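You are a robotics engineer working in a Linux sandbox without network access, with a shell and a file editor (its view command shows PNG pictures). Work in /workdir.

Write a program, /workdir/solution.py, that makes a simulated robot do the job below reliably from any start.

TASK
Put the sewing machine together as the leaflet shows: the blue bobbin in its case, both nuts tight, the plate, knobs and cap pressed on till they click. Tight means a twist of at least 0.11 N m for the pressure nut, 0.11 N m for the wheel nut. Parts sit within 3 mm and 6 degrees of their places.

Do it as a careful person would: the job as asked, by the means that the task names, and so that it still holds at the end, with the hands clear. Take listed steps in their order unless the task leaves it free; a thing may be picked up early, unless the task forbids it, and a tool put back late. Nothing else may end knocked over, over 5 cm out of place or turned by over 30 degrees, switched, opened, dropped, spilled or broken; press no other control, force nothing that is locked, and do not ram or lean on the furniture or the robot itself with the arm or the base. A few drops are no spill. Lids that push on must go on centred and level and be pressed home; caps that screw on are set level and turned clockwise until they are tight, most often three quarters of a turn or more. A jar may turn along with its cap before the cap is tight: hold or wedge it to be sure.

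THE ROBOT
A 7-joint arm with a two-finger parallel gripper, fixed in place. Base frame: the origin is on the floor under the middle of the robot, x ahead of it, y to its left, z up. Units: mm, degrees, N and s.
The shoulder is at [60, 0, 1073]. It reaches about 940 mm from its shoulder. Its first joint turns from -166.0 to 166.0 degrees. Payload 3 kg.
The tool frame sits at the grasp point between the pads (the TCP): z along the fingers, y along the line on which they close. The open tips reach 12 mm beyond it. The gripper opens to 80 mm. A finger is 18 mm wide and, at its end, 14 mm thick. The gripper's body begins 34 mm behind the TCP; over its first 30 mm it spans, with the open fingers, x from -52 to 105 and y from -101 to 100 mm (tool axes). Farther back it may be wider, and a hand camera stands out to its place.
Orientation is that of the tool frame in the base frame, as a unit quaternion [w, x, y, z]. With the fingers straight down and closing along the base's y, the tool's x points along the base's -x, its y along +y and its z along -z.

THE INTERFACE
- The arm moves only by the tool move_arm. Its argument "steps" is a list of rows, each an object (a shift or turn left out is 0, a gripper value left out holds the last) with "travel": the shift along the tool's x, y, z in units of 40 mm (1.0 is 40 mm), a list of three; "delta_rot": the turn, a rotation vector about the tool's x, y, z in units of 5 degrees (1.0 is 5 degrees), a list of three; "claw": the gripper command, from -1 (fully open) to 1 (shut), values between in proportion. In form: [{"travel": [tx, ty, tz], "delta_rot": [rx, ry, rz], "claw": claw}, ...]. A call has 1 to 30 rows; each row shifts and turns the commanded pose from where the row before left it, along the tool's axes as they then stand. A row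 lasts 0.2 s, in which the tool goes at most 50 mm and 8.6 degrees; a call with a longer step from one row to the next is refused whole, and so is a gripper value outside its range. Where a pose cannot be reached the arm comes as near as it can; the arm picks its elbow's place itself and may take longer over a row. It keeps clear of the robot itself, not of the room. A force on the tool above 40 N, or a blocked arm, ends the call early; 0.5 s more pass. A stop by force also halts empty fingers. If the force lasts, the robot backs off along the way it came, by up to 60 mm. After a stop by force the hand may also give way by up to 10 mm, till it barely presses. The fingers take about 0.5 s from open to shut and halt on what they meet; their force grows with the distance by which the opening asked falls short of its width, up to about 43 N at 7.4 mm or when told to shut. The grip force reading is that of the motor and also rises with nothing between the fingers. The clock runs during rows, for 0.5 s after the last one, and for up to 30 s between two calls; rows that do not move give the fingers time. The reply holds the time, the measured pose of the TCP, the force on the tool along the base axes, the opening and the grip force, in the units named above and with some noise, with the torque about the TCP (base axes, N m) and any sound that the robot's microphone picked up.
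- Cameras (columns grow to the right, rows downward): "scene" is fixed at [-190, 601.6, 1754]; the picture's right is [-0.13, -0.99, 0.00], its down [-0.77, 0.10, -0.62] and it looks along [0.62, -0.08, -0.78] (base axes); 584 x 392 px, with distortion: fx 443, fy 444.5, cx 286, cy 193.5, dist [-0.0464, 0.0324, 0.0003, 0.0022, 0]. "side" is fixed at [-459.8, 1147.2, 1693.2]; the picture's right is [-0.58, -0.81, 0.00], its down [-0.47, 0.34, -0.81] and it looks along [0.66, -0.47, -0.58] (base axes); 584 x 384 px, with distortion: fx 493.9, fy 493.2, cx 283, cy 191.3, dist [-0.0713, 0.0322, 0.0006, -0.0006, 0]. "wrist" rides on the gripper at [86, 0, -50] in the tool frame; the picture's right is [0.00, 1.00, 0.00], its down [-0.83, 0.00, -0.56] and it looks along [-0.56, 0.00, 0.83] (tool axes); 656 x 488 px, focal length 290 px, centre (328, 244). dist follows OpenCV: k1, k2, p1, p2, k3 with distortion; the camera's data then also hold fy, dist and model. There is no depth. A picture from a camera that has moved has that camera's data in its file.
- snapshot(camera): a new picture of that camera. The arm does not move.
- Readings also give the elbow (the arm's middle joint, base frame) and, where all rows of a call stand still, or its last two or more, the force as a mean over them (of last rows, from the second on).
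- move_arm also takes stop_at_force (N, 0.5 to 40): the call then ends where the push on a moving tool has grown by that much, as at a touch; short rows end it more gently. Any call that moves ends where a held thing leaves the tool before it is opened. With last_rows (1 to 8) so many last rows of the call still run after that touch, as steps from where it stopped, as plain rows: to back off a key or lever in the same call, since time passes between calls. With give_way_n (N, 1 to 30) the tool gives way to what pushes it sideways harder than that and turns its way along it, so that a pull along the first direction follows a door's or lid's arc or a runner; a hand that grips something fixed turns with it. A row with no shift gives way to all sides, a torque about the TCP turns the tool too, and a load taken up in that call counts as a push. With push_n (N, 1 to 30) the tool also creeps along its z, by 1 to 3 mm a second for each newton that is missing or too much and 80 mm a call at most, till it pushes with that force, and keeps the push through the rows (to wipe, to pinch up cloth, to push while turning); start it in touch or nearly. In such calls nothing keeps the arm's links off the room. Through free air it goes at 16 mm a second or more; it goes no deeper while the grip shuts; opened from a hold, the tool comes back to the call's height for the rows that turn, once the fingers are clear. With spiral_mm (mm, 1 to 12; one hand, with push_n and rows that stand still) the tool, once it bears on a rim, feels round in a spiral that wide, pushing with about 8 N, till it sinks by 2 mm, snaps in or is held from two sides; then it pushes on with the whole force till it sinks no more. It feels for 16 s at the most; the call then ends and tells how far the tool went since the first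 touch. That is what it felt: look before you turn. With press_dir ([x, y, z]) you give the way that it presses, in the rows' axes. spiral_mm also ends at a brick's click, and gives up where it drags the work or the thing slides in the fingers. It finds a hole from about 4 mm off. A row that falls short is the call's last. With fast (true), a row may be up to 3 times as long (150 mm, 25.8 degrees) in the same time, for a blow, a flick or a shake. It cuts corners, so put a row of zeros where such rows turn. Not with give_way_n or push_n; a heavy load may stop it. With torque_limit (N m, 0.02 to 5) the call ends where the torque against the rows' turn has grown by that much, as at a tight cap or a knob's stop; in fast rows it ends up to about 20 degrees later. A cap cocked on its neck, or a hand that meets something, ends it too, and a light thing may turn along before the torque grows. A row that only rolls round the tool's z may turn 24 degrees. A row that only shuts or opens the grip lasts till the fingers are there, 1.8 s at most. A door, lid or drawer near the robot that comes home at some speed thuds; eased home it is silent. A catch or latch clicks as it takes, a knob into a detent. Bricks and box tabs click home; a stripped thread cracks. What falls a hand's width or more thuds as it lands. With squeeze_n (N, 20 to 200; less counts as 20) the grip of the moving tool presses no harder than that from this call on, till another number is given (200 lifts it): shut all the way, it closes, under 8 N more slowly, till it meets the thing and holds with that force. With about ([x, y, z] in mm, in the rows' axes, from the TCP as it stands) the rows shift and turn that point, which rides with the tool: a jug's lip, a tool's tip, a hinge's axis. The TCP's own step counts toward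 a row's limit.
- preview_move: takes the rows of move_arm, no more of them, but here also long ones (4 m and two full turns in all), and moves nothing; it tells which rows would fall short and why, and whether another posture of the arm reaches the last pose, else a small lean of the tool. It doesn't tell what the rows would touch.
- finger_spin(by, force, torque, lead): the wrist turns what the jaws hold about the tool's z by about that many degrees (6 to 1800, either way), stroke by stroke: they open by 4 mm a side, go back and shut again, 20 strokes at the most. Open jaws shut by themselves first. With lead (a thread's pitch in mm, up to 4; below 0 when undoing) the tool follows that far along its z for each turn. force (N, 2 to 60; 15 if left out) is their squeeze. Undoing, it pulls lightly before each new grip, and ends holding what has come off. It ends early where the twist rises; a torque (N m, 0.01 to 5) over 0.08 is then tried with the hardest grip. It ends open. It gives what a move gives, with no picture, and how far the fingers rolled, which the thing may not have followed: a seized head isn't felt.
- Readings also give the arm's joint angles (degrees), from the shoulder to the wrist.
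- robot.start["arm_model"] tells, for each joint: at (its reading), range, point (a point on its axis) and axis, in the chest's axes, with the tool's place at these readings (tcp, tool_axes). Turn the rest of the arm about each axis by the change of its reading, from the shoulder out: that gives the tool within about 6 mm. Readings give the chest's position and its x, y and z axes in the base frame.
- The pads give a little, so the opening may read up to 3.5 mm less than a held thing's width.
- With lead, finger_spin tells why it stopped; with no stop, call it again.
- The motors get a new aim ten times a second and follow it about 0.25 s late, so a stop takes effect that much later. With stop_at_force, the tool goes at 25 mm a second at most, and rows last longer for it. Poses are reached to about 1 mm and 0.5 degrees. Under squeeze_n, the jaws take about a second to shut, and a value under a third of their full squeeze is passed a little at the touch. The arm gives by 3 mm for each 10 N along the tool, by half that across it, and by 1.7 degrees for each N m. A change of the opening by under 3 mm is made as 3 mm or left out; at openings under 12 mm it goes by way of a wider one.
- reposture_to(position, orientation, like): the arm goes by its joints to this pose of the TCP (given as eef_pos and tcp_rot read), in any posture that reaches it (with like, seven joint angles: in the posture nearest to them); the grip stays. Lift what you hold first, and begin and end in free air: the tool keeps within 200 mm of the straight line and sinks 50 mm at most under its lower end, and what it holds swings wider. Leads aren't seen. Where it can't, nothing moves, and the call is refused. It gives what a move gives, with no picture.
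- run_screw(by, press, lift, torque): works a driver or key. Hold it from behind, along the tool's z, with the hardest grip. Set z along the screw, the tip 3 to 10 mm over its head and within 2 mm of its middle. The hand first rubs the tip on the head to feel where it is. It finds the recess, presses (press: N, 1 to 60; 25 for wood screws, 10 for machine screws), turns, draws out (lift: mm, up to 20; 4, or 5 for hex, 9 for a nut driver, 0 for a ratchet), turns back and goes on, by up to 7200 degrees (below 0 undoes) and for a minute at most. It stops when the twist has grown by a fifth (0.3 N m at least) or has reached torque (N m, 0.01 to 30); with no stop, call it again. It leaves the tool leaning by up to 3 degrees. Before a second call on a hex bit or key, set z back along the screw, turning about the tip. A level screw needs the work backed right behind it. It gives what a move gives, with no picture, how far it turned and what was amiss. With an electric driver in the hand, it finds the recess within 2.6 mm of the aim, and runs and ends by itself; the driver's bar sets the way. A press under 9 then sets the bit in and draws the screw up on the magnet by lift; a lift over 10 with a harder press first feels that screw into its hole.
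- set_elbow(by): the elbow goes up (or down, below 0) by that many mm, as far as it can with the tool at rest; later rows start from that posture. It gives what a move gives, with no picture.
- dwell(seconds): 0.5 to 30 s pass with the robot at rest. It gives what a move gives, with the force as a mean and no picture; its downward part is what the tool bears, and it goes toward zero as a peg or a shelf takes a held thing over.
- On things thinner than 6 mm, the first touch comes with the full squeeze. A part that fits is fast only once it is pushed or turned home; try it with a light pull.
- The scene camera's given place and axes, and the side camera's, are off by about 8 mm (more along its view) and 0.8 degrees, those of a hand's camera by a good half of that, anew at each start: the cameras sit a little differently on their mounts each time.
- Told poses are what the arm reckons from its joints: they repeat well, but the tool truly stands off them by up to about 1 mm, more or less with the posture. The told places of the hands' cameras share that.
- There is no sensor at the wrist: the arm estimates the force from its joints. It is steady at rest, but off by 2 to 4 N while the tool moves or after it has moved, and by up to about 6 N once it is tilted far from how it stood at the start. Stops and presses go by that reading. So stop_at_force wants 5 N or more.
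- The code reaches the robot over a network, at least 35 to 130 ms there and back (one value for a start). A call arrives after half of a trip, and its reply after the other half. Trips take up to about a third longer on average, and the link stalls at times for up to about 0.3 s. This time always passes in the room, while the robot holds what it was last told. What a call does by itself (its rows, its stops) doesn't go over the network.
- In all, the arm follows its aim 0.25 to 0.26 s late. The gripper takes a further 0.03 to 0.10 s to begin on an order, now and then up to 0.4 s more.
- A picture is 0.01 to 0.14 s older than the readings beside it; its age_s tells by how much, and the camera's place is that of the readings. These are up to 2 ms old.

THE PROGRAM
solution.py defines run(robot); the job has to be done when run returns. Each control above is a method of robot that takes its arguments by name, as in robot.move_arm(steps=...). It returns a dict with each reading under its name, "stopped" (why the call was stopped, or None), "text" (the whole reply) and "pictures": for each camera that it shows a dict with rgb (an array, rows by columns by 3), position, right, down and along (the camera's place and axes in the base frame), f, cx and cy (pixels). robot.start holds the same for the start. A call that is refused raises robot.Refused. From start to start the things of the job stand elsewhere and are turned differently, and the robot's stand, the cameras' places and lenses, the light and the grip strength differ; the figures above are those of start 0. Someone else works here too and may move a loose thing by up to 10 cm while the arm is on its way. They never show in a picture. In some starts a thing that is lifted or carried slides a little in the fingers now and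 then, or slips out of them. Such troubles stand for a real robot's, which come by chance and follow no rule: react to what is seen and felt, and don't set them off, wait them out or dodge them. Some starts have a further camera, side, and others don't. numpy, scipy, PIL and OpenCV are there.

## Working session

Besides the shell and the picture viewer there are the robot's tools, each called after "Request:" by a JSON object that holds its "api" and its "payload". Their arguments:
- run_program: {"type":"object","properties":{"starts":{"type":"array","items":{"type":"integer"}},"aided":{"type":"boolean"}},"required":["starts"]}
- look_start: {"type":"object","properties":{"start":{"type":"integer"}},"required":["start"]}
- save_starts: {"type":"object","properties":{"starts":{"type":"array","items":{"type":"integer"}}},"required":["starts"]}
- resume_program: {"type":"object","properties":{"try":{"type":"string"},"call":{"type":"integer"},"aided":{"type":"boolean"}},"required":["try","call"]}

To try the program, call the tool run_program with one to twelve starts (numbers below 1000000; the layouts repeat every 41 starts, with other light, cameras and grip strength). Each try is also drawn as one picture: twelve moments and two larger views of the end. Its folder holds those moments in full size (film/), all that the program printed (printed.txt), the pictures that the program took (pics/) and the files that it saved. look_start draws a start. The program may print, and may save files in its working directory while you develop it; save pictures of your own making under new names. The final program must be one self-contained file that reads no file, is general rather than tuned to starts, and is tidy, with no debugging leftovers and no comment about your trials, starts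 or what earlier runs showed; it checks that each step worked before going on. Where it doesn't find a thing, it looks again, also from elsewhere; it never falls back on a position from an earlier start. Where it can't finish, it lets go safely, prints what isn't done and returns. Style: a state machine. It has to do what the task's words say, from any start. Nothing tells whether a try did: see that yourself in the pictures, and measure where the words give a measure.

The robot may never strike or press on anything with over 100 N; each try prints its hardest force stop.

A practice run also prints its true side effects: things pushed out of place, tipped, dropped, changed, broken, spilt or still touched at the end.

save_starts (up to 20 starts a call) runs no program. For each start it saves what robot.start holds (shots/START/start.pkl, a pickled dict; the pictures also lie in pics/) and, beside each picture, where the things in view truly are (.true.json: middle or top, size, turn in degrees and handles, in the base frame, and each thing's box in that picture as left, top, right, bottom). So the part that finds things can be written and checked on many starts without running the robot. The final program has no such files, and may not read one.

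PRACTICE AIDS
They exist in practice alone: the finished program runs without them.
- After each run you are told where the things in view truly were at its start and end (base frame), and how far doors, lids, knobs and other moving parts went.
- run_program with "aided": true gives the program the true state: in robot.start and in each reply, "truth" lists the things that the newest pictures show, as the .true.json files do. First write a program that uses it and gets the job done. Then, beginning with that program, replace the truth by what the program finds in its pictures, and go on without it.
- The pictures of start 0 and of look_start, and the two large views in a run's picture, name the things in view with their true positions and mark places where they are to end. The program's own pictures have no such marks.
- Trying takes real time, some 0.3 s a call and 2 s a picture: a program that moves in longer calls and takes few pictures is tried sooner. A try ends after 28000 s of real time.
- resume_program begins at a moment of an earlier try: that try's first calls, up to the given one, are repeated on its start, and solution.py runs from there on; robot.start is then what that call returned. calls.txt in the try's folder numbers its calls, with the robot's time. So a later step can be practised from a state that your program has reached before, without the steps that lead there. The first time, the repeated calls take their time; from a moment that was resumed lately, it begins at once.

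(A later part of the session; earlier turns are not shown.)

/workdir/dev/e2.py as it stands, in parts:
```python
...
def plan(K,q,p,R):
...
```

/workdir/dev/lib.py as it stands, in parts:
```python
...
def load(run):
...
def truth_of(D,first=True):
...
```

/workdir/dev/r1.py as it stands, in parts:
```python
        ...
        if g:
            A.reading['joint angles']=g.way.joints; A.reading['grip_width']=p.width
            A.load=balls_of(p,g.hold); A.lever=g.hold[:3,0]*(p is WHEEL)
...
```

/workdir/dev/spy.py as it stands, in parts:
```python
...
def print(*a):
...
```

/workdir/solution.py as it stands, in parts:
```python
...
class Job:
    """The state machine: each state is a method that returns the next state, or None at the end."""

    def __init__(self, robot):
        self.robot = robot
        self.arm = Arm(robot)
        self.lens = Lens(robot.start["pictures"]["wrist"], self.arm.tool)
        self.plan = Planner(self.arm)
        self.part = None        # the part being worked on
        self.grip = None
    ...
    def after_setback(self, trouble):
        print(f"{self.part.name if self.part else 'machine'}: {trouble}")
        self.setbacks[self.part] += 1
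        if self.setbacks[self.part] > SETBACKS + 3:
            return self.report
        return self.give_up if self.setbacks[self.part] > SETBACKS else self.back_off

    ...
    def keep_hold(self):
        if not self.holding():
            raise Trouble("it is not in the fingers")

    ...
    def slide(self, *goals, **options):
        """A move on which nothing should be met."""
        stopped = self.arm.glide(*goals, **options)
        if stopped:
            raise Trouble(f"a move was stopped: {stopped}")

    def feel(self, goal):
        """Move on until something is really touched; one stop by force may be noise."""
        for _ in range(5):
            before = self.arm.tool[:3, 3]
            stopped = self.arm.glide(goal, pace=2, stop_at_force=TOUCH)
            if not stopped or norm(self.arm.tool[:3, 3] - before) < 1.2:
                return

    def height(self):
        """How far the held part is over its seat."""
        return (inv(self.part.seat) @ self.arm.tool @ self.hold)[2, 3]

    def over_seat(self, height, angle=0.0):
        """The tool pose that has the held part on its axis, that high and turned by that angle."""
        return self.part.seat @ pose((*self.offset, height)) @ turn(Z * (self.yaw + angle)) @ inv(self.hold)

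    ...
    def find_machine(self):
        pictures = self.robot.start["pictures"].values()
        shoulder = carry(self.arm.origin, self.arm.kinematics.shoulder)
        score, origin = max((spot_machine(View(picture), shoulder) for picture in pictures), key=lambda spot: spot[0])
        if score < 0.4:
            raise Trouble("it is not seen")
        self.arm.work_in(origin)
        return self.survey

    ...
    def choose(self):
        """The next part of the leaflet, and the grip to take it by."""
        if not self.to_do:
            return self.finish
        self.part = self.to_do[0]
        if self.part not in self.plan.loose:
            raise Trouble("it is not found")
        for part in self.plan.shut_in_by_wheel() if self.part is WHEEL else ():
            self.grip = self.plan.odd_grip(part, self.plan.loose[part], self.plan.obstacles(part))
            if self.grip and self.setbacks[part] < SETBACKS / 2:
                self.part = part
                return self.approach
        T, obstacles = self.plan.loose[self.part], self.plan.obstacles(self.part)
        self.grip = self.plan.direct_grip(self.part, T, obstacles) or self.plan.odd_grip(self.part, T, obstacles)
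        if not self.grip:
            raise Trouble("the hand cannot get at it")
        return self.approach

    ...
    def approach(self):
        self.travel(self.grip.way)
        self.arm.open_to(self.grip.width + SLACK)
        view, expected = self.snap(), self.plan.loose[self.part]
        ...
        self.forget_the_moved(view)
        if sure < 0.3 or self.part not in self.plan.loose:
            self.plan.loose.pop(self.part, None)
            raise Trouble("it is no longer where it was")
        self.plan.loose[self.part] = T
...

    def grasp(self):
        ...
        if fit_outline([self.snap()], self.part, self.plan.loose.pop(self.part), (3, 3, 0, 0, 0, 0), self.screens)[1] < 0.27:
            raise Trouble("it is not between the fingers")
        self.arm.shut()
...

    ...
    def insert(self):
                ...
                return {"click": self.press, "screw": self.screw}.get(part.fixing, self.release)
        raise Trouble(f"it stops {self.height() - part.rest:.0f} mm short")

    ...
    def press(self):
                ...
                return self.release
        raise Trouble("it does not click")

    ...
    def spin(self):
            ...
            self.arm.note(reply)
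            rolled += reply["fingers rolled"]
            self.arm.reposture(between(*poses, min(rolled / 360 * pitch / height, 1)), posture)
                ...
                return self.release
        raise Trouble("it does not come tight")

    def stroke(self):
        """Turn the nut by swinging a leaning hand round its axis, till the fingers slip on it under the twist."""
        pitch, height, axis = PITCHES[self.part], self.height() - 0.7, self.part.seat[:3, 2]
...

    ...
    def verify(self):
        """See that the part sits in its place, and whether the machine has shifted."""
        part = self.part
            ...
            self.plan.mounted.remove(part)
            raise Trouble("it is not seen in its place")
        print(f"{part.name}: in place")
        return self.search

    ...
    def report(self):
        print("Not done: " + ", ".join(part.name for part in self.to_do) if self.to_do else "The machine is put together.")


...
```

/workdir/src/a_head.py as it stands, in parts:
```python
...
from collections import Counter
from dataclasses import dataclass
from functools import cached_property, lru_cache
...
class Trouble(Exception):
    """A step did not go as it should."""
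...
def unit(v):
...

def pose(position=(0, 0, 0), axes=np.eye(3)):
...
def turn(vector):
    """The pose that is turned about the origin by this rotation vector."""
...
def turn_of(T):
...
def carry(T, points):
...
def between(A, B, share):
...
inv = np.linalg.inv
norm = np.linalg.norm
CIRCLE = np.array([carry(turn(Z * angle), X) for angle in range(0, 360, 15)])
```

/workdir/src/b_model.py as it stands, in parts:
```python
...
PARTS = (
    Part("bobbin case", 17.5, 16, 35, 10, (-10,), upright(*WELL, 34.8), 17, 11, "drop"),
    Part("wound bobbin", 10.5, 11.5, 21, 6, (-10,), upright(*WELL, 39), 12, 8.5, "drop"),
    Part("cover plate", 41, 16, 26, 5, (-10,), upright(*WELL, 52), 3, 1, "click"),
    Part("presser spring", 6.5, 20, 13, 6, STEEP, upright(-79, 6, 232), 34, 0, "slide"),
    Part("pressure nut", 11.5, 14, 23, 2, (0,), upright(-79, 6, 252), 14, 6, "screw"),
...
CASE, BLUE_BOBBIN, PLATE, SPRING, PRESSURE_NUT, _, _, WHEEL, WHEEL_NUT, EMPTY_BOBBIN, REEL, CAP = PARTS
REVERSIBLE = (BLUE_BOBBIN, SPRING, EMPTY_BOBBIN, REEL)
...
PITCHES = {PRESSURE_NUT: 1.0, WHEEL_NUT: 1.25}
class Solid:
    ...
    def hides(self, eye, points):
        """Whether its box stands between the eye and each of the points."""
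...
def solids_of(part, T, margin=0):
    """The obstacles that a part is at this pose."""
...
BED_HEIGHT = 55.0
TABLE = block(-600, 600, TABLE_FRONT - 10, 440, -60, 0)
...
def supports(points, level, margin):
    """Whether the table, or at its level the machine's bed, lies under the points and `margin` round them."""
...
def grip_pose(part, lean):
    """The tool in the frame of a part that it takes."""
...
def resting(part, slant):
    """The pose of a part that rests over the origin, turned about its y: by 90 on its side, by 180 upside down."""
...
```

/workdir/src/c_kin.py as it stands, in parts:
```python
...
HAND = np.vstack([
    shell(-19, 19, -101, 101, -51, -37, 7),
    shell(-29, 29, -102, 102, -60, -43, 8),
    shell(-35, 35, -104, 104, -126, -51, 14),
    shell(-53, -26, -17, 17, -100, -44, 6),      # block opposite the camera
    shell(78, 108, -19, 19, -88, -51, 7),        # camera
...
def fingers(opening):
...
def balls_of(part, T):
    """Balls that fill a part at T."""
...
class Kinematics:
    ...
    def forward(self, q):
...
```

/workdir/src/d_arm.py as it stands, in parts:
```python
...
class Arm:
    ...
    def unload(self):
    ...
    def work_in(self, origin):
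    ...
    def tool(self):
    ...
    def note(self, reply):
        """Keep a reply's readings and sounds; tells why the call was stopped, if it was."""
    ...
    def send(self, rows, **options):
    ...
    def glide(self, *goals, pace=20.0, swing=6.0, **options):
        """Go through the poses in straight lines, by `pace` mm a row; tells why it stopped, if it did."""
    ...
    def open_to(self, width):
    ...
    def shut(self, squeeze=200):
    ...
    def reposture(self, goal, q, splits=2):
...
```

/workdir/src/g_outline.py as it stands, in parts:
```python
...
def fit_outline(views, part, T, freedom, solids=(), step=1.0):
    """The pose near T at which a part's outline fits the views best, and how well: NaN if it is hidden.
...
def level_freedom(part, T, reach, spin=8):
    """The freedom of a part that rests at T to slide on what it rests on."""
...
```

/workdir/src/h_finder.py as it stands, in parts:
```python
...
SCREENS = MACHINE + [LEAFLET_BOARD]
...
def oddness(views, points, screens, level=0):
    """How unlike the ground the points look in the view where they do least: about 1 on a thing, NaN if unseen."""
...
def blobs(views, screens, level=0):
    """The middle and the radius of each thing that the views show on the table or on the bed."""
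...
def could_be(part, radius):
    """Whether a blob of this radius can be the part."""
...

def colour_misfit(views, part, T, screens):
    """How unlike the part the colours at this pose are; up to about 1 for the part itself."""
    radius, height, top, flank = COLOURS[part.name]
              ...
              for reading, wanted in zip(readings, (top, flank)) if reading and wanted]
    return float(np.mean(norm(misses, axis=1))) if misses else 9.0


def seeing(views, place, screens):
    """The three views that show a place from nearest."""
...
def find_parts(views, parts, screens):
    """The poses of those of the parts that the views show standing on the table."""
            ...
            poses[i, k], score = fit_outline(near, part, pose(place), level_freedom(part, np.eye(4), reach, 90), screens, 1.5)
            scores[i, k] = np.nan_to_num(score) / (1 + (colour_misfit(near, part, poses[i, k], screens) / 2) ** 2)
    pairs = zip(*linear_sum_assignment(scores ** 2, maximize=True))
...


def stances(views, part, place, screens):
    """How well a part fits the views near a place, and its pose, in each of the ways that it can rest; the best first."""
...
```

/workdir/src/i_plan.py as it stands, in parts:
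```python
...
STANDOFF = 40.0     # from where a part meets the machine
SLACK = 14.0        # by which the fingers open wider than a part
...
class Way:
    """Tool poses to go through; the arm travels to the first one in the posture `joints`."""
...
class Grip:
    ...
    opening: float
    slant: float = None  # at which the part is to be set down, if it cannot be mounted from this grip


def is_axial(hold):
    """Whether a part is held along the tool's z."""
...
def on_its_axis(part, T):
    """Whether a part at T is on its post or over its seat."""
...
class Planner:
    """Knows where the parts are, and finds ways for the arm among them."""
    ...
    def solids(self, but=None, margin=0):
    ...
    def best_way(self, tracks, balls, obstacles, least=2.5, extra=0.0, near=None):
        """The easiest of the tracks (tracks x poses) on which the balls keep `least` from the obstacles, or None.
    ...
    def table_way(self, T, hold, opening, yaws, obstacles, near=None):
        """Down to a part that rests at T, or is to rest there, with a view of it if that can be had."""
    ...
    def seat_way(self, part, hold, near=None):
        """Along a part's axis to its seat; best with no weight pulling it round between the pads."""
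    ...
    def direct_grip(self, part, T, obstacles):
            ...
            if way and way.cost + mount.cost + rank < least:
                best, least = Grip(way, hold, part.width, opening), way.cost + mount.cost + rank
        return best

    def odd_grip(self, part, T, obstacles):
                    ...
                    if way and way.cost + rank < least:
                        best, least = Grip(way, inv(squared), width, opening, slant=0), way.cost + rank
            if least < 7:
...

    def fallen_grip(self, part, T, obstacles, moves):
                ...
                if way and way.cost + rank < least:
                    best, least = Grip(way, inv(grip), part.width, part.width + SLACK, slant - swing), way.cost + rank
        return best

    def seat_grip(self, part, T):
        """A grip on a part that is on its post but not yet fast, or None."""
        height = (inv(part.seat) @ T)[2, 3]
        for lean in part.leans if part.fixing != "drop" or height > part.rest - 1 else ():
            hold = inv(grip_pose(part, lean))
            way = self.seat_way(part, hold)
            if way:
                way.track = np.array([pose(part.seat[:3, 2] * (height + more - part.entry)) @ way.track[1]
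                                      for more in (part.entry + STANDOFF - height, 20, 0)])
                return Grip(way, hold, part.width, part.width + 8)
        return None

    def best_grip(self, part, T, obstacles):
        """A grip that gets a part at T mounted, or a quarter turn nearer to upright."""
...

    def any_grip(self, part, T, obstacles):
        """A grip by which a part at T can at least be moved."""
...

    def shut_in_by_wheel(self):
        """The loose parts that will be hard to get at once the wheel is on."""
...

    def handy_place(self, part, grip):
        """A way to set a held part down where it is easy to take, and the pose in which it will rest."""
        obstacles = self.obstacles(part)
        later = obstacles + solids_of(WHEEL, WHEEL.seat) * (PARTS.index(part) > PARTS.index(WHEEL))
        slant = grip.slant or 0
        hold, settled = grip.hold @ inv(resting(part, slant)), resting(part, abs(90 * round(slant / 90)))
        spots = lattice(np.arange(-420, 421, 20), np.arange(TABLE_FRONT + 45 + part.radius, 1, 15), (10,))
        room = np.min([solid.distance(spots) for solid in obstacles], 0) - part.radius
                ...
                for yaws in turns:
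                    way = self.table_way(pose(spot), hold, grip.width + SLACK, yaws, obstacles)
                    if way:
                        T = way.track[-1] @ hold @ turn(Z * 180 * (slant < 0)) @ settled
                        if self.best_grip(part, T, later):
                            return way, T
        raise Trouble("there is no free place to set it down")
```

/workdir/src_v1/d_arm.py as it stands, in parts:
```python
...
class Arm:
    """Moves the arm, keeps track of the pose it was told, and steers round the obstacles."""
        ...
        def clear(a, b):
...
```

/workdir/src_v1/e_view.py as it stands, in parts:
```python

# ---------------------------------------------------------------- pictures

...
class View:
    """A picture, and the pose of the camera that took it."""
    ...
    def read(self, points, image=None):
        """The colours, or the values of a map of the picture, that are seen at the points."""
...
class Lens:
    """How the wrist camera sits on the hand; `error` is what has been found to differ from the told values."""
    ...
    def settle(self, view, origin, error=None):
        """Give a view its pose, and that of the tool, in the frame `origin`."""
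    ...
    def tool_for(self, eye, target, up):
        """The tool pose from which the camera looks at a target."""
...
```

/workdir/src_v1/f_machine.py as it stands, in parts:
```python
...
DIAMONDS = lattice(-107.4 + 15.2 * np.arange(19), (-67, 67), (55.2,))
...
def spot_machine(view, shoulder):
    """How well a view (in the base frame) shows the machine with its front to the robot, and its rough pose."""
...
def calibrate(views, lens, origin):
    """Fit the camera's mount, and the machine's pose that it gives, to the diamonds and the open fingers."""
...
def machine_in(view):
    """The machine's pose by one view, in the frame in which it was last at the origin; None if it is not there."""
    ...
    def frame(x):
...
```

```bash
cd /workdir; cat > src/j_job.py <<'E'


# ---------------------------------------------------------------- the job

# Where the camera stands, what it looks at, and which way is up in its picture.
OVERVIEW = (0, -120, 540), (0, -30, 0), (0, -1, 0)
FRONT_LEFT = (-110, -215, 340), (-30, -20, 60), (0, 1, 0)
FRONT_RIGHT = (130, -215, 340), (40, -20, 60), (0, 1, 0)
SURVEY = (
    ((-190, -110, 420), (-170, -30, 0), (-1, -0.3, 0)),
    FRONT_LEFT,
    FRONT_RIGHT,
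    ((220, -100, 420), (190, -20, 0), (1, -0.3, 0)),
    ((30, -10, 440), (10, -20, 0), (0, 1, 0)),
    ((20, -200, 340), (20, -60, 55), (0, -1, 0)),
)
BEHIND = (
    ((-160, 110, 430), (-120, 120, 0), (0, 1, 0)),
    ((180, 110, 430), (160, 120, 0), (0, 1, 0)),
)
SWINGS = (30, -30, 0, 60, -60)  # of the first joint, to look for the machine
TOUCH = 8.0         # N, clear of the noise in the force reading
PRESS = 33.0        # N, at most, to make a part click
TIGHT = 0.18        # N m, with a margin over what the task asks
TIGHT_ENOUGH = 0.14  # N m, once a nut has had more turns than its thread is long
ATTEMPTS = 10       # for one part, before the job is given up


class Job:
    """The state machine: each state is a method that returns the next state, or None at the end."""

    def __init__(self, robot):
        self.robot = robot
        self.arm = Arm(robot)
        self.lens = Lens(robot.start["pictures"]["wrist"], self.arm.tool)
        self.plan = Planner(self.arm)
        self.located = False    # whether the arm works in the machine's frame
        self.part = None        # the part being worked on
        self.grip = None
        self.hold = None        # its pose in the tool's frame, while it hangs in the fingers
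        self.line = None        # its seat, turned and shifted to where it is being put on
        self.caught = False     # whether a thread or a click has taken it
        self.refuge = None      # a free pose to back off to, while the hand is close to something
        self.fastened = set()
        self.last_seen = {}
        self.attempts = Counter()

    def run(self):
        state = self.find_machine
        while state:
            try:
                state = state()
            except (Trouble, self.robot.Refused) as trouble:
                state = self.after_setback(trouble)

    def after_setback(self, trouble):
        print(f"{self.part.name if self.part else 'machine'}: {trouble}")
        self.attempts[self.part] += 1
        return self.give_up if self.attempts[self.part] > ATTEMPTS + 3 else self.back_off

    # ------------------------------------------------------------ what is known

    @property
    def to_do(self):
        return [part for part in PARTS if part not in self.plan.mounted]

    @property
    def missing(self):
        return [part for part in self.to_do if part not in self.plan.loose]

    @property
    def screens(self):
        return SCREENS + self.plan.solids(but=self.part)

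    def holding(self):
        return self.hold is not None and -4 < self.arm.opening - self.grip.width < 2

    def keep_hold(self):
        if not self.holding():
            raise Trouble("it is not in the fingers")

    def height(self):
        """How far the held part is over its seat."""
        return (inv(self.line) @ self.arm.tool @ self.hold)[2, 3]

    def over_seat(self, height, angle=0.0):
        """The tool pose that has the held part on its axis, that high and turned by that angle."""
        return self.line @ pose(Z * height) @ turn(Z * angle) @ inv(self.hold)

    def line_up(self, tool):
        """Take the line along which the part goes on from where it is at this tool pose."""
        local = inv(self.part.seat) @ tool @ self.hold
        self.line = self.part.seat @ pose(local[:3, 3] * (1, 1, 0)) @ turn(Z * np.degrees(np.arctan2(local[1, 0], local[0, 0])))

    def take_off_map(self, part):
        T = self.plan.loose.pop(part)
        self.last_seen[part] = T[:3, 3]
        return T

    def forget_the_moved(self, view):
        """Drop from the map the parts on the table whose places the view shows bare."""
        for part, T in list(self.plan.loose.items()):
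            middle = carry(T, part.middle)
            points = middle * (1, 1, 0) + CIRCLE * 0.6 * min(part.radius, 25, 5 + part.height / 2) + Z * 2
            odd = oddness([view], points, SCREENS + self.plan.solids(but=part))
            if not supports(middle, BED_HEIGHT, 0) and middle[2] < BED_HEIGHT and (odd < 0.5).mean() > 0.7:
                self.take_off_map(part)

    # ------------------------------------------------------------ looking

    def snap(self):
        self.arm.send([{}])
        picture = self.robot.snapshot(camera="wrist")["pictures"]["wrist"]
        return self.lens.settle(View(picture, np.array(self.arm.reading["eef_pos"]), self.arm.opening), self.arm.origin)

    def look(self, eye, target, up):
        """A list with the view from this outlook; empty if the camera cannot get there."""
        rolls = np.array([0, 20, -20, 45, -45, 90, -90, 180])
        ahead = unit(np.subtract(target, eye))
        tracks = [[self.lens.tool_for(eye, target, carry(turn(ahead * roll), up))] for roll in rolls]
        way = self.plan.best_way(tracks, np.vstack([HAND, fingers(80)]), self.plan.obstacles() + [TABLE], 20, np.abs(rolls) / 12)
        if not way:
            return []
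        self.travel(way)
        return [self.snap()]

    def look_round(self, target):
        """Up to three close views of a place, from well apart."""
        views, screens = [], SCREENS + self.plan.solids()
        bearings = sorted(CIRCLE[::2], key=lambda out: out @ (target - self.arm.kinematics.shoulder))
        for away, out in product((190, 270, 380), bearings):
            sight = unit(out + Z * 1.3)
            eye = target + sight * away
            fresh = len(views) < 3 and all(unit(view.eye - target) @ sight < 0.8 for view in views)
            if fresh and not any(solid.hides(eye, target + sight * 15) for solid in screens):
                views += self.look(eye, target, out)
        return views

    def examine(self, place):
        """Look closely at something that is not on the map, and put it there if it is one of the parts."""
        views, screens = self.look_round(place + Z * 8), SCREENS + self.plan.solids()
        things = [thing for thing in blobs(views, screens, place[2]) if norm(thing[0] - place) < 30]
        if things:
            score, part, T = identify(views, *max(things, key=lambda thing: thing[1]), self.to_do, self.missing, screens)
            if score > 0.3:
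                self.plan.loose[part] = T

    def in_seat(self, part, views, highest):
        """How far over its seat the views show a part, or None if they do not."""
        T, score = fit_outline(views, part, part.seat @ pose(Z * highest / 2), (1, 1, highest / 2 + 4, 0, 0, 0))
        return (inv(part.seat) @ T)[2, 3] if score > (0.52 if part is BLUE_BOBBIN else 0.36) else None

    # ------------------------------------------------------------ small moves

    def travel(self, way):
        self.arm.travel(way.track[0], way.joints, self.plan.obstacles() + [TABLE])

    def slide(self, *goals, **options):
        """A move on which nothing should be met."""
        stopped = self.arm.glide(*goals, **options)
        if stopped:
            raise Trouble(f"a move was stopped: {stopped}")

    def feel(self, goal, pace=2):
        """Move on until something is really touched; one stop by force may be noise."""
        for _ in range(5):
            before = self.arm.tool[:3, 3]
            stopped = self.arm.glide(goal, pace=pace, stop_at_force=TOUCH)
            if not stopped or norm(self.arm.tool[:3, 3] - before) < 1.2 or self.arm.opening < 3:
                return
            pace = 2

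    def feel_for_hole(self):
        along = -self.part.seat[:3, 2] @ self.arm.tool[:3, :3]
        self.arm.send([{}] * 3, push_n=10, spiral_mm=4, press_dir=along.tolist())
        self.arm.aim = self.arm.tool
        self.keep_hold()
        self.line_up(self.arm.tool)

    def let_go(self, room):
        self.arm.open_to(self.grip.width + room)
        self.hold = None
        self.arm.unload()

    def retreat(self):
        if self.refuge is not None:
            self.slide(self.refuge, pace=10)
            self.refuge = None

    # ------------------------------------------------------------ states: finding things

    def spot(self, views):
        """The machine's rough pose in the base frame."""
        shoulder = carry(self.arm.origin, self.arm.kinematics.shoulder)
        score, origin = max((spot_machine(view, shoulder) for view in views), key=lambda spot: spot[0], default=(0, None))
        if score < 0.4:
            raise Trouble("it is not seen")
        return origin

    def find_machine(self):
        """Spot the machine in the first pictures; after a setback, swing the arm aside and take new ones."""
        pictures = self.robot.start["pictures"]
        if self.attempts[None] > len(SWINGS):
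            return self.report
        if self.attempts[None]:
            q = np.array([SWINGS[self.attempts[None] - 1], *self.robot.start["joint angles"][1:]])
            self.arm.travel(self.arm.kinematics.forward(q)[0], q, self.plan.obstacles() if self.located else [])
            pictures = {camera: self.robot.snapshot(camera=camera)["pictures"][camera] for camera in pictures}
        self.arm.work_in(self.spot(map(View, pictures.values())))
        self.located = True
        return self.survey

    def survey(self):
        """Measure the camera's mount and the machine's pose, and map the parts round it."""
        views = self.look(*OVERVIEW)
        rough = self.spot([self.lens.settle(view, np.eye(4)) for view in views])
        self.arm.work_in(calibrate(views, self.lens, rough))
        for outlook in SURVEY:
            views += self.look(*outlook)
        self.arm.work_in(calibrate(views, self.lens, self.arm.origin))
        self.plan.loose = find_parts(views, self.to_do, SCREENS)
        return self.search

    def search(self):
        """Look for the parts that are not on the map, first round the place where one was last seen."""
        if not self.missing:
            return self.choose
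        near = self.last_seen.get(self.missing[0], np.zeros(3)) * (1, 1, 0)
        toward = unit((self.arm.kinematics.shoulder - near) * (1, 1, 0))
        outlooks = [(near + carry(turn(Z * angle), toward) * 120 + Z * 350, near, -toward) for angle in (0, 70, -70)]
        views, examined = [], []
        for outlook in (*outlooks, *SURVEY, *BEHIND, OVERVIEW):
            for view in self.look(*outlook):
                views.append(view)
                self.forget_the_moved(view)
                screens = SCREENS + self.plan.solids(margin=5)
                for place in suspects(views[-3:], self.missing, screens, examined):
                    self.examine(place)
                    if not self.missing:
                        return self.choose
        return self.search_seat if self.to_do[0] in self.missing else self.choose

    def search_seat(self):
        """The next part is not lying about: it may be on its post."""
        part = self.to_do[0]
        height = self.in_seat(part, self.look_round(carry(part.seat, Z * (part.height + 8))), part.entry)
        if height is not None and height < 3 and (part in self.fastened or part.fixing in ("drop", "slide")):
            self.plan.mounted.append(part)
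        elif height is not None:
            self.plan.loose[part] = part.seat @ pose(Z * height)
        return self.search if part in self.plan.mounted else self.choose

    def choose(self):
        """The next part of the leaflet and the grip to take it by, or a part that has to be moved first."""
        if not self.to_do or self.attempts[self.to_do[0]] > ATTEMPTS:
            return self.finish
        self.part = self.to_do[0]
        if self.part in self.missing:
            self.attempts[self.part] += 2
            raise Trouble("it is not found")
        if self.part is WHEEL and self.choose_aside(self.plan.shut_in_by_wheel()):
            return self.approach
        self.grip = self.plan.next_grip(self.part)
        if self.grip or self.choose_aside(self.plan.neighbours(self.part)):
            return self.approach
        self.take_off_map(self.part)
        self.attempts[self.part] += 2
        raise Trouble("the hand cannot get at it")

    def choose_aside(self, parts):
        """Choose the first of the parts that can be taken, to move it out of the way."""
        for part in parts:
            grip = self.attempts[part] < ATTEMPTS / 2 and self.plan.any_grip(part, self.plan.loose[part], self.plan.obstacles(part))
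            if grip:
                self.part, self.grip = part, grip
                return True
        return False

    # ------------------------------------------------------------ states: taking a part

    def approach(self):
        part, grip, expected = self.part, self.grip, self.plan.loose[self.part]
        self.travel(grip.way)
        self.arm.open_to(grip.opening)
        view = self.snap()
        self.forget_the_moved(view)
        freedom = (0, 0, 2, 0, 0, 0) if on_its_axis(part, expected) else level_freedom(part, expected, 7)
        T, score = fit_outline([view], part, expected, freedom, self.screens)
        if score < 0.3 and part in self.plan.loose:
            self.take_off_map(part)
        if part in self.missing:
            raise Trouble("it is no longer where it was")
        self.plan.loose[part] = T
        grip.way.track = T @ inv(expected) @ grip.way.track
        return self.grasp

    def grasp(self):
        self.refuge, above, goal = self.grip.way.track
        self.slide(above, pace=15)
        self.feel(goal, pace=5)
        part, T = self.part, self.take_off_map(self.part)
        if (self.arm.tool[:3, 3] - goal[:3, 3]) @ unit(above[:3, 3] - goal[:3, 3]) > 2:
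            raise Trouble("the fingers met something on their way to it")
        if fit_outline([self.snap()], part, T, level_freedom(part, T, 3, 0), self.screens)[1] < 0.25:
            raise Trouble("it is not between the fingers")
        self.arm.shut()
        self.hold, self.caught = self.grip.hold, False
        self.keep_hold()
        self.arm.load, self.arm.lever = balls_of(part, self.hold), self.hold[:3, 0] * (part is WHEEL)
        if on_its_axis(part, T):
            self.line_up(goal)
            return self.insert
        return self.lift

    def lift(self):
        self.slide(self.refuge, pace=8)
        self.refuge = None
        self.keep_hold()
        return self.bring if self.grip.mount else self.set_down

    def set_down(self):
        """Put the held part on a free place from which it is easy to take."""
        self.attempts[self.part] += 1
        way = self.plan.handy_place(self.part, self.hold, self.grip)
        self.travel(way)
        self.keep_hold()
        self.refuge, _, goal = way.track
        self.feel(pose(Z * -6) @ goal, pace=5)
        self.keep_hold()
        self.let_go(SLACK)
        self.last_seen[self.part] = goal[:3, 3]
        self.retreat()
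        return self.search

    # ------------------------------------------------------------ states: mounting it

    def bring(self):
        self.travel(self.grip.mount)
        self.keep_hold()
        self.line_up(self.grip.mount.track[0])
        return self.aim

    def aim(self):
        """See whether the part has slid or swung between the pads, and bring it before its seat."""
        part, view = self.part, self.snap()
        expected, level = view.tool @ self.hold, abs(part.seat[2, 2]) < 0.5
        _, as_taken = fit_outline([view], part, expected, (1, 0, 1, 0, 0, 0))
        T, score = fit_outline([view], part, expected, (7 * level, 0, 10, 0, 9 * level, 0), step=1.2)
        if score > as_taken + (0.07 if level else -0.01):
            self.hold = between(self.hold, inv(view.tool) @ T, 0.8 if level else 1)
        slid = inv(self.grip.hold) @ self.hold
        if max(score, as_taken) < 0.25:
            raise Trouble("it does not sit right in the fingers")
        if part.fixing == "screw" and max(abs(slid[0, 3]), abs(slid[2, 3]) / 2, norm(turn_of(slid)) / 2) > 2:
            raise Trouble("it has slid too far in the fingers to be turned")
        self.refuge = self.over_seat(part.entry + STANDOFF)
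        self.slide(self.over_seat(part.entry + 7), pace=12)
        return self.insert

    def insert(self):
        part = self.part
        self.arm.sounds.clear()
        for attempt in range(3):
            if attempt:
                self.feel_for_hole()
            self.feel(self.over_seat(part.rest if part.fixing == "drop" else min(part.rest, self.height()) - 5))
            self.keep_hold()
            if self.height() < part.rest + 3:
                return {"click": self.press, "screw": self.screw}.get(part.fixing, self.release)
        raise Trouble(f"it stops {self.height() - part.rest:.0f} mm short")

    def clicked(self):
        """Whether the last sound of a catch was that of one taking."""
        return [sound for sound in self.arm.sounds if sound in ("snap", "pop")][-1:] == ["snap"]

    def press(self):
        for attempt in range(3):
            if attempt:
                self.slide(self.over_seat(self.height() + 4), pace=2)
                self.feel(self.over_seat(-6))
                self.feel_for_hole()
            if not self.clicked():
                self.arm.glide(self.over_seat(self.height() - 14), pace=1, stop_at_force=PRESS)
            self.caught = self.clicked()
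            self.slide(self.over_seat(self.height()), pace=2)
            if self.clicked():
                self.fastened.add(self.part)
                return self.release
            self.keep_hold()
        raise Trouble("it does not click")

    def screw(self):
        self.slide(self.over_seat(self.height() - 0.7), pace=1)
        self.caught = True
        return self.spin if is_axial(self.grip.hold) else self.stroke

    def spin(self):
        """Run the nut down with the wrist, till the twist asked for is met twice in a row near the thread's end."""
        pitch, height, posture = PITCHES[self.part], self.height(), self.arm.joints
        thread = min(height, self.part.rest) / pitch
        top, bottom = self.over_seat(height + 0.7), self.over_seat(max(height + 0.7 - self.part.rest, 0))
        turns, stops = 0.0, 0
        for _ in range(14):
            reply = self.robot.finger_spin(by=540, force=15, torque=TIGHT if turns < thread + 3 else TIGHT_ENOUGH, lead=pitch)
            turns += reply["fingers rolled"] / 360
            stops = stops + 1 if "twist" in str(self.arm.note(reply)) and turns > thread - 2 else 0
            self.arm.reposture(between(top, bottom, min(turns / max(thread, 1), 1)), posture)
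            if stops == 2:
                self.fastened.add(self.part)
                return self.release
        raise Trouble("it does not come tight")

    def stroke(self):
        """Turn the nut by swinging a leaning hand round its axis, till the fingers slip on it under the twist."""
        pitch, height, axis = PITCHES[self.part], self.height() - 0.7, self.part.seat[:3, 2]
        swing = norm(turn_of(inv(self.grip.mount.track[2]) @ self.grip.mount.track[-1]))
        angle, posture, twists = 0.0, None, []
        while height > -5 * pitch:
            readings = []
            for end in np.linspace(angle, -swing, 4)[1:]:
                helix = [self.over_seat(max(height + (a - angle) / 360 * pitch, -0.3), a) for a in np.linspace(angle, end, 5)[1:]]
                self.slide(*helix, swing=8)
                height, angle = height + (end - angle) / 360 * pitch, end
                lever = (self.arm.tool[:3, 3] - self.part.seat[:3, 3]) / 1000
                readings.append((self.arm.torque + np.cross(lever, self.arm.force)) @ axis)
            twists.append(np.mean(readings))
            self.arm.open_to(self.part.width + 8)
            twist = np.mean(twists[-4:]) - np.mean(twists[:15]) * (len(twists) > 19)
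            if height < 0 and len(twists) >= 4 and twist > (TIGHT if height > -2 * pitch else TIGHT_ENOUGH):
                self.fastened.add(self.part)
                return self.release
            self.slide(*[self.over_seat(max(height, -0.3), a) for a in np.linspace(-swing, swing, 13)[1:]], swing=8)
            angle, posture = swing, self.arm.joints if posture is None else posture
            self.arm.reposture(self.over_seat(max(height, -0.3), angle), posture)
            self.arm.shut(24)
            self.keep_hold()
        raise Trouble("it does not come tight")

    def release(self):
        self.let_go(5 if self.part.fixing == "drop" else 8)
        self.last_seen[self.part] = self.part.seat[:3, 3]
        self.refuge = pose(self.part.seat[:3, 2] * (self.part.entry + STANDOFF)) @ self.arm.aim
        self.retreat()
        return self.verify

    def verify(self):
        """See that the part sits in its place, and whether the machine has shifted."""
        part = self.part
        self.plan.loose[part] = part.seat
        views = [self.snap()]
        self.arm.open_to(60)
        views += self.look(*(FRONT_LEFT if part.seat[0, 3] < 50 else FRONT_RIGHT))
        self.take_off_map(part)
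        shift = machine_in(views[-1])
        if shift is not None and norm(carry(shift, DIAMONDS) - DIAMONDS, axis=1).max() > 1:
            self.plan.loose = {other: inv(shift) @ T for other, T in self.plan.loose.items()}
            self.arm.work_in(self.arm.origin @ shift)
            views = [self.lens.settle(view, self.arm.origin) for view in views]
        self.forget_the_moved(views[-1])
        height = self.in_seat(part, views, 4)
        if height is None or abs(height) > 3:
            raise Trouble("it is not seen in its place")
        self.plan.mounted.append(part)
        print(f"{part.name}: in place")
        return self.search

    # ------------------------------------------------------------ states: setbacks and the end

    def back_off(self):
        """Get clear, with the part if it is still free in the fingers."""
        if self.holding() and not self.caught:
            self.retreat()
            return self.set_down
        if self.hold is not None:
            self.last_seen[self.part] = self.arm.tool[:3, 3]
            self.let_go(8)
        self.retreat()
        return self.search if self.part else self.find_machine

    def give_up(self):
        """Lower what the hand still holds till it rests on something, let go, and lift the hand."""
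        with suppress(Trouble, self.robot.Refused):
            if self.holding() and not self.caught:
                self.refuge = self.arm.aim
                self.feel(pose(-Z * self.arm.aim[2, 3]) @ self.arm.aim, pace=5)
            if self.hold is not None:
                self.let_go(8)
            self.retreat()
        return self.report

    def finish(self):
        self.look(*OVERVIEW)
        return self.report

    def report(self):
        print("Not done: " + ", ".join(part.name for part in self.to_do) if self.to_do else "The machine is put together.")


def run(robot):
    Job(robot).run()
E
python3 - <<'E'
p='/workdir/src/a_head.py'; s=open(p).read()
s=s.replace('from dataclasses','from contextlib import suppress\nfrom dataclasses')
open(p,'w').write(s)

p='/workdir/src/i_plan.py'; s=open(p).read()
s=s.replace('''    slant: float = None  # at which the part is to be set down, if it cannot be mounted from this grip
''','''    mount: Way = None   # to its seat, if it can be mounted from this grip
    slant: float = 0.0  # at which it is otherwise to be set down
''')
s=s.replace("Grip(way, hold, part.width, opening), way.cost","Grip(way, hold, part.width, opening, mount), way.cost")
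s=s.replace("Grip(way, inv(squared), width, opening, slant=0)","Grip(way, inv(squared), width, opening)")
s=s.replace("Grip(way, inv(grip), part.width, part.width + SLACK, slant - swing)","Grip(way, inv(grip), part.width, part.width + SLACK, slant=slant - swing)")
a=s.index('    def seat_grip'); b=s.index('    def best_grip')
s=s[:a]+'''    def seat_grip(self, part, T):
        """A grip on a part that is on its post but not yet fast, or None."""
        height = (inv(part.seat) @ T)[2, 3]
        for lean in part.leans if part.fixing != "drop" or height > part.rest - 1 else ():
            hold = inv(grip_pose(part, lean))
            mount = self.seat_way(part, hold)
            if mount:
                track = [pose(part.seat[:3, 2] * (stop - part.entry)) @ mount.track[1]
                         for stop in (part.entry + STANDOFF, height + 20, height)]
                return Grip(Way(mount.cost, np.array(track), mount.joints), hold, part.width, part.width + 8, mount)
        return None

'''+s[b:]
s=s.replace('''    def shut_in_by_wheel(self):''','''    def next_grip(self, part):
        """The grip that brings a loose part furthest toward its seat, or None."""
        T, obstacles = self.loose[part], self.obstacles(part)
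        if on_its_axis(part, T):
            return self.seat_grip(part, T)
        grip = self.best_grip(part, T, obstacles) or self.any_grip(part, T, obstacles)
        if grip and grip.mount:
            grip.mount = self.seat_way(part, grip.hold, grip.way.joints)
        return grip

    def neighbours(self, part):
        """The loose parts round one, the nearest first."""
        away = {other: norm(T[:3, 3] - self.loose[part][:3, 3]) - other.radius for other, T in self.loose.items()}
        return sorted((other for other in away if other is not part and away[other] < 120), key=away.get)

    def shut_in_by_wheel(self):''')
s=s.replace('''    def handy_place(self, part, grip):
        """A way to set a held part down where it is easy to take, and the pose in which it will rest."""''','''    def handy_place(self, part, hold, grip):
        """A way to set a held part down where it is easy to take."""''')
s=s.replace('''        slant = grip.slant or 0
        hold, settled = grip.hold @ inv(resting(part, slant)), resting(part, abs(90 * round(slant / 90)))
''','''        hold, settled = hold @ inv(resting(part, grip.slant)), resting(part, abs(90 * round(grip.slant / 90)))
''')
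s=s.replace('''                    way = self.table_way(pose(spot), hold, grip.width + SLACK, yaws, obstacles)
                    if way:
                        T = way.track[-1] @ hold @ turn(Z * 180 * (slant < 0)) @ settled
                        if self.best_grip(part, T, later):
                            return way, T
''','''                    way = self.table_way(pose(spot), hold, grip.width + SLACK, yaws, obstacles, self.arm.joints)
                    if way and self.best_grip(part, way.track[-1] @ hold @ turn(Z * 180 * (grip.slant < 0)) @ settled, later):
                        return way
''')
open(p,'w').write(s)

p='/workdir/src/h_finder.py'; s=open(p).read()
s=s.replace("return float(np.mean(norm(misses, axis=1))) if misses else 9.0","return 1 / (1 + (np.mean(norm(misses, axis=1)) if misses and T[2, 2] > 0.9 else 1) ** 2 / 4)")
s=s.replace('''def colour_misfit(views, part, T, screens):
    """How unlike the part the colours at this pose are; up to about 1 for the part itself."""''','''def likeness(views, part, T, screens):
    """How like the part the colours at this pose are: 0.8 to 1 for the part itself, and 0.8 if there is no telling."""''')
s=s.replace("np.nan_to_num(score) / (1 + (colour_misfit(near, part, poses[i, k], screens) / 2) ** 2)","np.nan_to_num(score) * likeness(near, part, poses[i, k], screens)")
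a=s.index('def stances(')
s=s[:a]+'''def stance(views, part, place, screens, fallen):
    """How well a part fits the views near a place, and its pose; if it may have fallen, in any way that it can rest."""
    ways = [resting(part, 0)]
    if fallen and part not in REVERSIBLE:
        ways.append(resting(part, 180))
    if fallen and part is not PLATE:
        ways += [turn(Z * yaw) @ resting(part, 90) for yaw in range(0, 180 if part in REVERSIBLE else 360, 15)]
    fits = []
    for way in ways:
        freedom = level_freedom(part, way, 8 + part.height / 4 + part.radius / 6, 90 if part is PLATE else 6)
        T, score = fit_outline(views, part, pose(place) @ way, freedom, screens, 1.5)
        fits.append((np.nan_to_num(score), T))
    return max(fits, key=lambda fit: fit[0])


def identify(views, place, radius, parts, missing, screens):
    """Which of the parts a blob is most like, how much, and its pose."""
    fits = [(0, None, None)]
    for part in parts:
        if could_be(part, radius):
            score, T = stance(views, part, place, screens, part in missing)
            fits.append((score * likeness(views, part, T, screens), part, T))
    return max(fits, key=lambda fit: fit[0])


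def suspects(views, missing, screens, examined):
    """The places, not yet examined, at which the views show something like a missing part; the likeliest first."""
    found = []
    for level in (0, BED_HEIGHT):
        for place, radius in blobs(views, screens, level):
            if all(norm(place - other) > 15 for other in examined):
                found.append((identify(seeing(views, place, screens), place, radius, missing, missing, screens)[0], place))
    for score, place in sorted(found, key=lambda suspect: -suspect[0]):
        if score > 0.25:
            examined.append(place)
            yield place
'''
open(p,'w').write(s)
E
sh dev/mk.sh; cat > dev/b1.py <<'E'
exec(open('/workdir/dev/lib.py').read())
import os
for r in sys.argv[1:]:
    D,lens,V=load(r); tr=truth_of(D); S=[v for v in V if v.name=='survey']
    scr=SCREENS+[s for p,T in tr.items() for s in solids_of(p,T,5)]
    for k in range(len(S)):
        for vs in ([S[k]],S[max(k-2,0):k+1]):
            t=time.time(); print(r,k,len(vs),[[f'{p[0]:.0f},{p[1]:.0f}:{q:.0f}' for p,q in blobs(vs,scr,l)] for l in (0,55)],round(time.time()-t,1))
E
OMP_NUM_THREADS=1 python3 dev/b1.py 022_start0 020_start24 | tr -d "'" | cut -c1-330
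```

```text
022_start0 0 1 [[-216,-55:3, -216,-27:3, -216,-1:3, -216,13:3, -216,27:3, -216,41:3, -216,79:3, -216,93:3, -216,55:3, -216,-77:3, -216,107:3], [-30,-63:21, -80,-67:17, 10,-65:17, -150,-15:15, 38,-17:14, 174,-67:12, 44,-69:12, 176,-37:12, -38,-17:12, 8,-19:11, 148,-71:10, 104,-71:9, 74,-71:9, -108,-37:7, 64,-33:7, -60,-37:6, -112
022_start0 0 1 [[-216,-55:3, -216,-27:3, -216,-1:3, -216,13:3, -216,27:3, -216,41:3, -216,79:3, -216,93:3, -216,55:3, -216,-77:3, -216,107:3], [-30,-63:21, -80,-67:17, 10,-65:17, -150,-15:15, 38,-17:14, 174,-67:12, 44,-69:12, 176,-37:12, -38,-17:12, 8,-19:11, 148,-71:10, 104,-71:9, 74,-71:9, -108,-37:7, 64,-33:7, -60,-37:6, -112
022_start0 1 1 [[], [-160,-41:28, 14,-13:21, -118,-65:18, -84,-69:14, -94,71:13, 100,-71:10, 72,-71:10, 52,-23:10, 152,-73:10, 40,-73:10, -4,-71:9, -32,-71:8, -40,-23:8, -54,-73:7, -80,-39:6, 128,-75:6, -60,-37:5, -112,7:5, 18,-67:4, -98,-37:4, -114,-11:3, 50,1:3, 70,-37:2]] 0.5
022_start0 1 2 [[], [32,-13:17, -86,-67:15, -152,-17:13, -94,71:13, 174,-67:12, 176,-37:12, -38,-17:12, 0,-19:11, 146,-71:10, 12,-71:9, 42,-71:9, -20,-71:8, 102,-71:8, -50,-71:8, 72,-71:8, -82,-37:6, -60,-37:5, -112,7:5, 62,-27:5, -110,-37:5, 122,-77:4, -114,-11:3]] 0.8
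022_start0 2 1 [[230,-81:3, -210,123:3], [-152,-19:16, 54,69:15, 10,69:15, 84,69:15, 176,-63:12, 178,-37:12, 150,-75:9, 58,-73:9, 86,-73:9, -4,-73:9, 26,-73:9, -48,-73:8, -110,69:8, -94,-73:8, 114,-73:8, -108,-37:8, -26,-75:7, -72,-75:7, -58,-37:6, -112,-17:6, -88,-39:6, -112,1:6, -18,59:5, 112,79:5, -148,79:4, -132,79:4, -180,8
022_start0 2 3 [[], [54,69:15, 10,69:15, 84,69:15, -94,71:13, -152,-17:12, 166,-73:9, 180,-27:8, 60,-73:8, 142,-73:8, -78,-73:8, 88,-73:8, 28,-73:7, -18,-73:7, 108,-73:7, 8,-73:7, -48,-73:6, 174,-47:6, -108,-73:6, -86,-37:5, -60,-37:5, -112,5:5, -110,-37:5, -18,59:5, 112,79:5, 186,-63:3, -114,-13:3]] 0.9
022_start0 3 1 [[-230,-81:4, 206,123:2, -364,-11:2, -372,-35:2, -368,-23:2, -360,1:2], [-82,69:15, -42,69:15, -12,69:15, 18,67:11, -146,-13:10, -180,-73:9, -16,-73:9, -90,-73:9, -44,-73:9, 16,-73:9, 46,-73:9, 168,-73:8, 90,-73:8, 136,-73:8, -68,-73:8, 116,-75:7, 68,-75:7, -54,-37:7, -104,-37:7, -84,-39:6, -156,-77:5, -184,-9:5, 
022_start0 3 3 [[206,123:2], [-74,69:15, 54,69:15, -42,69:15, 84,69:15, 0,69:14, -106,69:9, 168,-73:8, 44,-73:8, 90,-73:8, 136,-73:8, -92,-73:8, -150,-13:8, 64,-75:8, -18,-73:7, 110,-75:7, 14,-73:7, -64,-73:6, -60,-37:5, -80,-37:5, 176,-25:5, -112,5:5, -46,-75:5, 112,79:5, 26,81:4, -106,-37:4, 176,-43:3, -150,-33:3, -52,-5:2]] 0
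022_start0 4 1 [[], [-120,-55:29, 144,-69:12, -70,-43:11, -4,-25:11, 20,-23:10, 100,-71:10, -12,-71:9, 172,-33:9, -48,-29:9, -72,-73:9, 32,-71:9, -42,-71:9, 62,-71:8, 170,-71:8, 44,-23:7, 10,-75:6, 178,43:5, -28,-19:4, 178,25:3, 178,-11:3]] 0.5
022_start0 4 3 [[-210,123:3], [-82,69:15, 54,69:15, -42,69:15, 84,69:15, 0,69:14, -148,-13:8, 132,-75:7, -16,-73:7, 30,-73:7, 62,-73:7, -46,-73:7, -92,-73:7, -104,-37:7, 168,-73:6, -112,77:6, 4,-73:6, 106,-75:6, -112,-1:6, -84,-39:6, -66,-39:6, -72,-75:5, 112,79:5, 176,-29:5, 88,-75:4, 26,81:4, 178,45:4, -110,-19:4, -148,79:4, -
022_start0 5 1 [[], [-104,69:8, -10,71:8, 10,71:8, 30,71:8, 14,-73:8, -46,-73:8, 50,73:7, -84,71:7, -64,71:7, -92,-71:7, -30,71:7, -16,-71:7, 44,-71:7, -66,-73:7, -112,-75:3]] 0.7
022_start0 5 3 [[], [-12,67:13, 32,67:13, -86,65:12, -56,67:12, -146,-13:10, -54,-37:7, 16,-73:7, -104,-37:7, 134,-73:6, 168,-73:6, -90,-71:6, -28,-71:6, 62,-71:6, -58,-73:6, 90,-73:6, -84,-39:6, 108,-73:6, -184,-9:5, -184,9:5, 176,-31:5, -184,-39:5, 44,-73:4, -10,-73:4, 58,73:4, 178,45:4, -110,75:4, -186,27:4, -52,1:4, -52,-17:
022_start0 6 1 [[-224,-75:3], [2,69:14, 46,69:14, -46,71:14, -148,-15:13, 168,-73:9, 74,-73:9, 106,-73:8, 28,-73:8, -32,-73:8, -92,-73:8, -62,-73:8, -2,-73:8, 134,-73:8, 50,-75:7, -106,-37:7, 174,-27:7, -56,-37:6, -86,-39:6, 74,65:5, 184,-11:5, 174,-47:4, -54,1:4, -112,-77:4, -52,-17:3, -110,-17:3, 186,-55:3, -186,-11:3]] 0.6
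022_start0 6 3 [[], [-148,-15:13, 58,65:10, -16,67:10, 10,67:10, -62,65:10, 34,67:9, -104,69:8, 168,-73:7, -84,71:7, 134,-73:7, 106,-73:7, -106,-37:7, 174,-29:7, -56,-37:6, -40,71:6, 14,-73:6, -104,-71:6, 76,-73:6, -86,-39:6, -16,-71:6, 178,43:5, -74,-71:5, 44,-71:5, -44,-73:5, -54,1:4, 178,25:3, -52,-19:3, -110,-17:3, -186,-11:
020_start24 0 1 [[], [-52,-65:16, 20,-31:15, 74,-69:12, -156,-15:12, -20,-71:11, 52,-27:11, 46,-71:10, 170,-71:10, 18,-73:9, -90,-71:9, 104,-71:9, 146,-71:8, -10,-23:7, 176,-41:7, -108,-35:6, -42,-21:6, 126,-75:5, -90,-37:5, -72,-37:5, -54,-33:4, -112,-75:3]] 0.7
020_start24 0 1 [[], [-52,-65:16, 20,-31:15, 74,-69:12, -156,-15:12, -20,-71:11, 52,-27:11, 46,-71:10, 170,-71:10, 18,-73:9, -90,-71:9, 104,-71:9, 146,-71:8, -10,-23:7, 176,-41:7, -108,-35:6, -42,-21:6, 126,-75:5, -90,-37:5, -72,-37:5, -54,-33:4, -112,-75:3]] 0.7
020_start24 1 1 [[], [-162,-37:27, 12,-15:21, -122,-63:19, -86,-67:15, 50,-25:11, -90,71:11, 72,-71:10, 152,-73:10, 100,-71:9, 40,-71:9, 12,-71:9, -18,-71:9, -50,-71:8, -40,-23:7, -84,-37:6, -60,-37:5, 122,-75:5, -112,7:5, -184,-79:5, 72,-39:4, -116,73:4, -114,-11:3, 48,1:2]] 0.4
020_start24 1 2 [[], [12,-15:21, -154,-13:13, 50,-25:11, -90,71:11, 170,-71:10, -76,-71:9, 58,-71:9, 88,-71:9, -16,-71:8, 28,-71:8, 146,-71:8, -104,-71:8, -46,-73:8, 110,-73:7, 6,-73:7, 176,-41:7, -42,-21:6, -108,-37:5, -60,-37:5, -84,-37:5, -112,7:5, -116,73:4, -114,-11:3, 48,1:2]] 0.7
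020_start24 2 1 [[228,-81:3, -210,123:3], [-152,-19:15, 56,69:15, 86,69:14, -4,69:14, 26,69:14, 178,-31:10, 166,-73:9, 86,-73:9, 58,-73:9, 14,-73:8, 136,-73:8, -94,-73:8, -64,-73:8, -32,-73:8, 114,-73:8, -108,-37:8, 36,-75:7, -8,-75:7, -58,-37:6, -112,-17:6, -88,-39:6, -112,1:6, -110,69:6, 184,-59:4, -142,79:4, -126,79:4, -178,8
020_start24 2 3 [[], [56,69:15, 86,69:14, -4,69:14, 26,69:14, -152,-15:11, -90,71:11, 168,-71:8, 72,-73:8, 146,-73:7, 42,-73:7, 102,-73:7, 14,-73:7, -32,-73:6, 182,-25:6, -64,-73:6, -92,-73:6, -108,-37:5, -84,-37:5, -66,-37:5, -6,-75:5, -112,5:5, 122,-75:4, 174,-49:4, -110,-75:4, 114,81:3, -54,-9:3]] 0.8
020_start24 3 1 [[-230,-81:4, 206,123:2], [-72,69:15, -42,69:15, 2,69:14, -150,-19:12, -178,-73:10, 32,65:10, -12,-73:9, -90,-73:9, -58,-73:9, 46,-73:9, 14,-73:8, 168,-73:8, 76,-73:8, 104,-73:8, -36,-73:8, 134,-75:7, -54,-37:7, -104,-37:6, -86,-39:6, -152,-77:5, 176,-31:5, -184,-17:5, -186,-51:4, -184,-37:4, -186,-1:4, -184,13:4
020_start24 3 3 [[206,123:2], [-70,69:15, 56,69:15, -40,69:14, 86,69:14, -10,69:14, 20,69:14, -150,-19:10, -100,69:9, 168,-73:8, 74,-73:8, -90,-75:8, 134,-75:7, 14,-73:7, 104,-73:7, -32,-73:7, 46,-73:7, -64,-73:6, -6,-75:6, -84,-37:5, -66,-37:5, -104,-37:5, -112,5:5, 174,-29:4, 114,81:3, 176,-15:3, -110,-77:3]] 0.7
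020_start24 4 1 [[], [-116,-55:27, 144,-69:13, 22,-23:11, -4,-23:11, 102,-71:10, -28,-71:9, 2,-71:9, 46,-71:8, -58,-71:8, 78,-71:8, 172,-29:8, -54,-37:8, 172,-71:8, 24,-71:8, 48,-23:7, -32,-21:6, -50,-17:5, 178,43:5, 178,-51:4, 178,25:3]] 0.5
020_start24 4 3 [[-210,123:3], [-72,69:15, -42,69:15, 56,69:15, 86,69:14, -10,69:14, 20,69:14, -150,-19:11, -2,-73:7, -76,-73:7, 106,-75:7, -30,-73:7, 28,-73:7, 136,-75:7, -104,-37:6, 76,-73:6, 48,-73:6, 166,-73:6, -86,-39:6, -110,-1:6, -68,-37:6, -110,69:6, 178,45:5, -56,-75:4, -104,-75:4, -142,79:4, -126,79:4, -178,81:4, -162,
020_start24 5 1 [[], [-30,-71:9, 28,-71:9, -58,-71:8, -90,-71:8, -2,-71:7, -104,71:7, 14,73:7, 44,73:7, -14,73:7, -84,71:6, -62,73:6, -44,73:6, 56,-73:5, -110,-73:4]] 0.7
020_start24 5 3 [[], [18,67:13, -150,-19:12, -72,67:12, -42,67:12, -14,67:11, -98,69:8, 44,73:7, 16,-73:7, -104,-37:6, 108,-73:6, -54,-35:6, 76,-73:6, 136,-73:6, -90,-71:6, -28,-71:6, 166,-73:6, -86,-39:6, -60,-73:6, 46,-71:5, -184,-17:5, 178,45:5, -10,-73:4, 176,-27:4, -186,-1:4, -184,13:4, -186,-33:4, -52,-17:4, -186,27:4, -52
020_start24 6 1 [[-222,-83:3], [-46,71:14, 30,71:14, -18,71:13, -152,-19:12, 58,67:10, 166,-73:9, 0,-73:9, 44,-73:9, 104,-73:8, -92,-73:8, -46,-73:8, 74,-73:8, 134,-73:8, -24,-75:7, -70,-75:7, 22,-75:7, -106,-37:7, -56,-37:7, -86,-39:6, 174,-27:5, 174,-51:5, -52,1:4, -52,-15:3, 186,-15:3, -110,-17:3, 186,-1:3, -112,-77:3, -186,-
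020_start24 6 3 [[], [-152,-19:12, 18,67:10, -12,67:10, 44,67:10, -58,67:10, -104,71:7, 70,65:7, 168,-73:7, 148,-73:7, 106,-73:7, -106,-37:7, -56,-37:6, -86,-39:6, -84,71:6, -104,-71:6, 14,-71:6, 128,-75:5, 76,-73:5, 174,-29:5, 44,-71:5, -30,-71:5, -60,-71:5, 178,43:5, -34,61:5, -86,-73:4, -52,1:4, -12,-73:4, 60,-67:4, -52,-15:3
```

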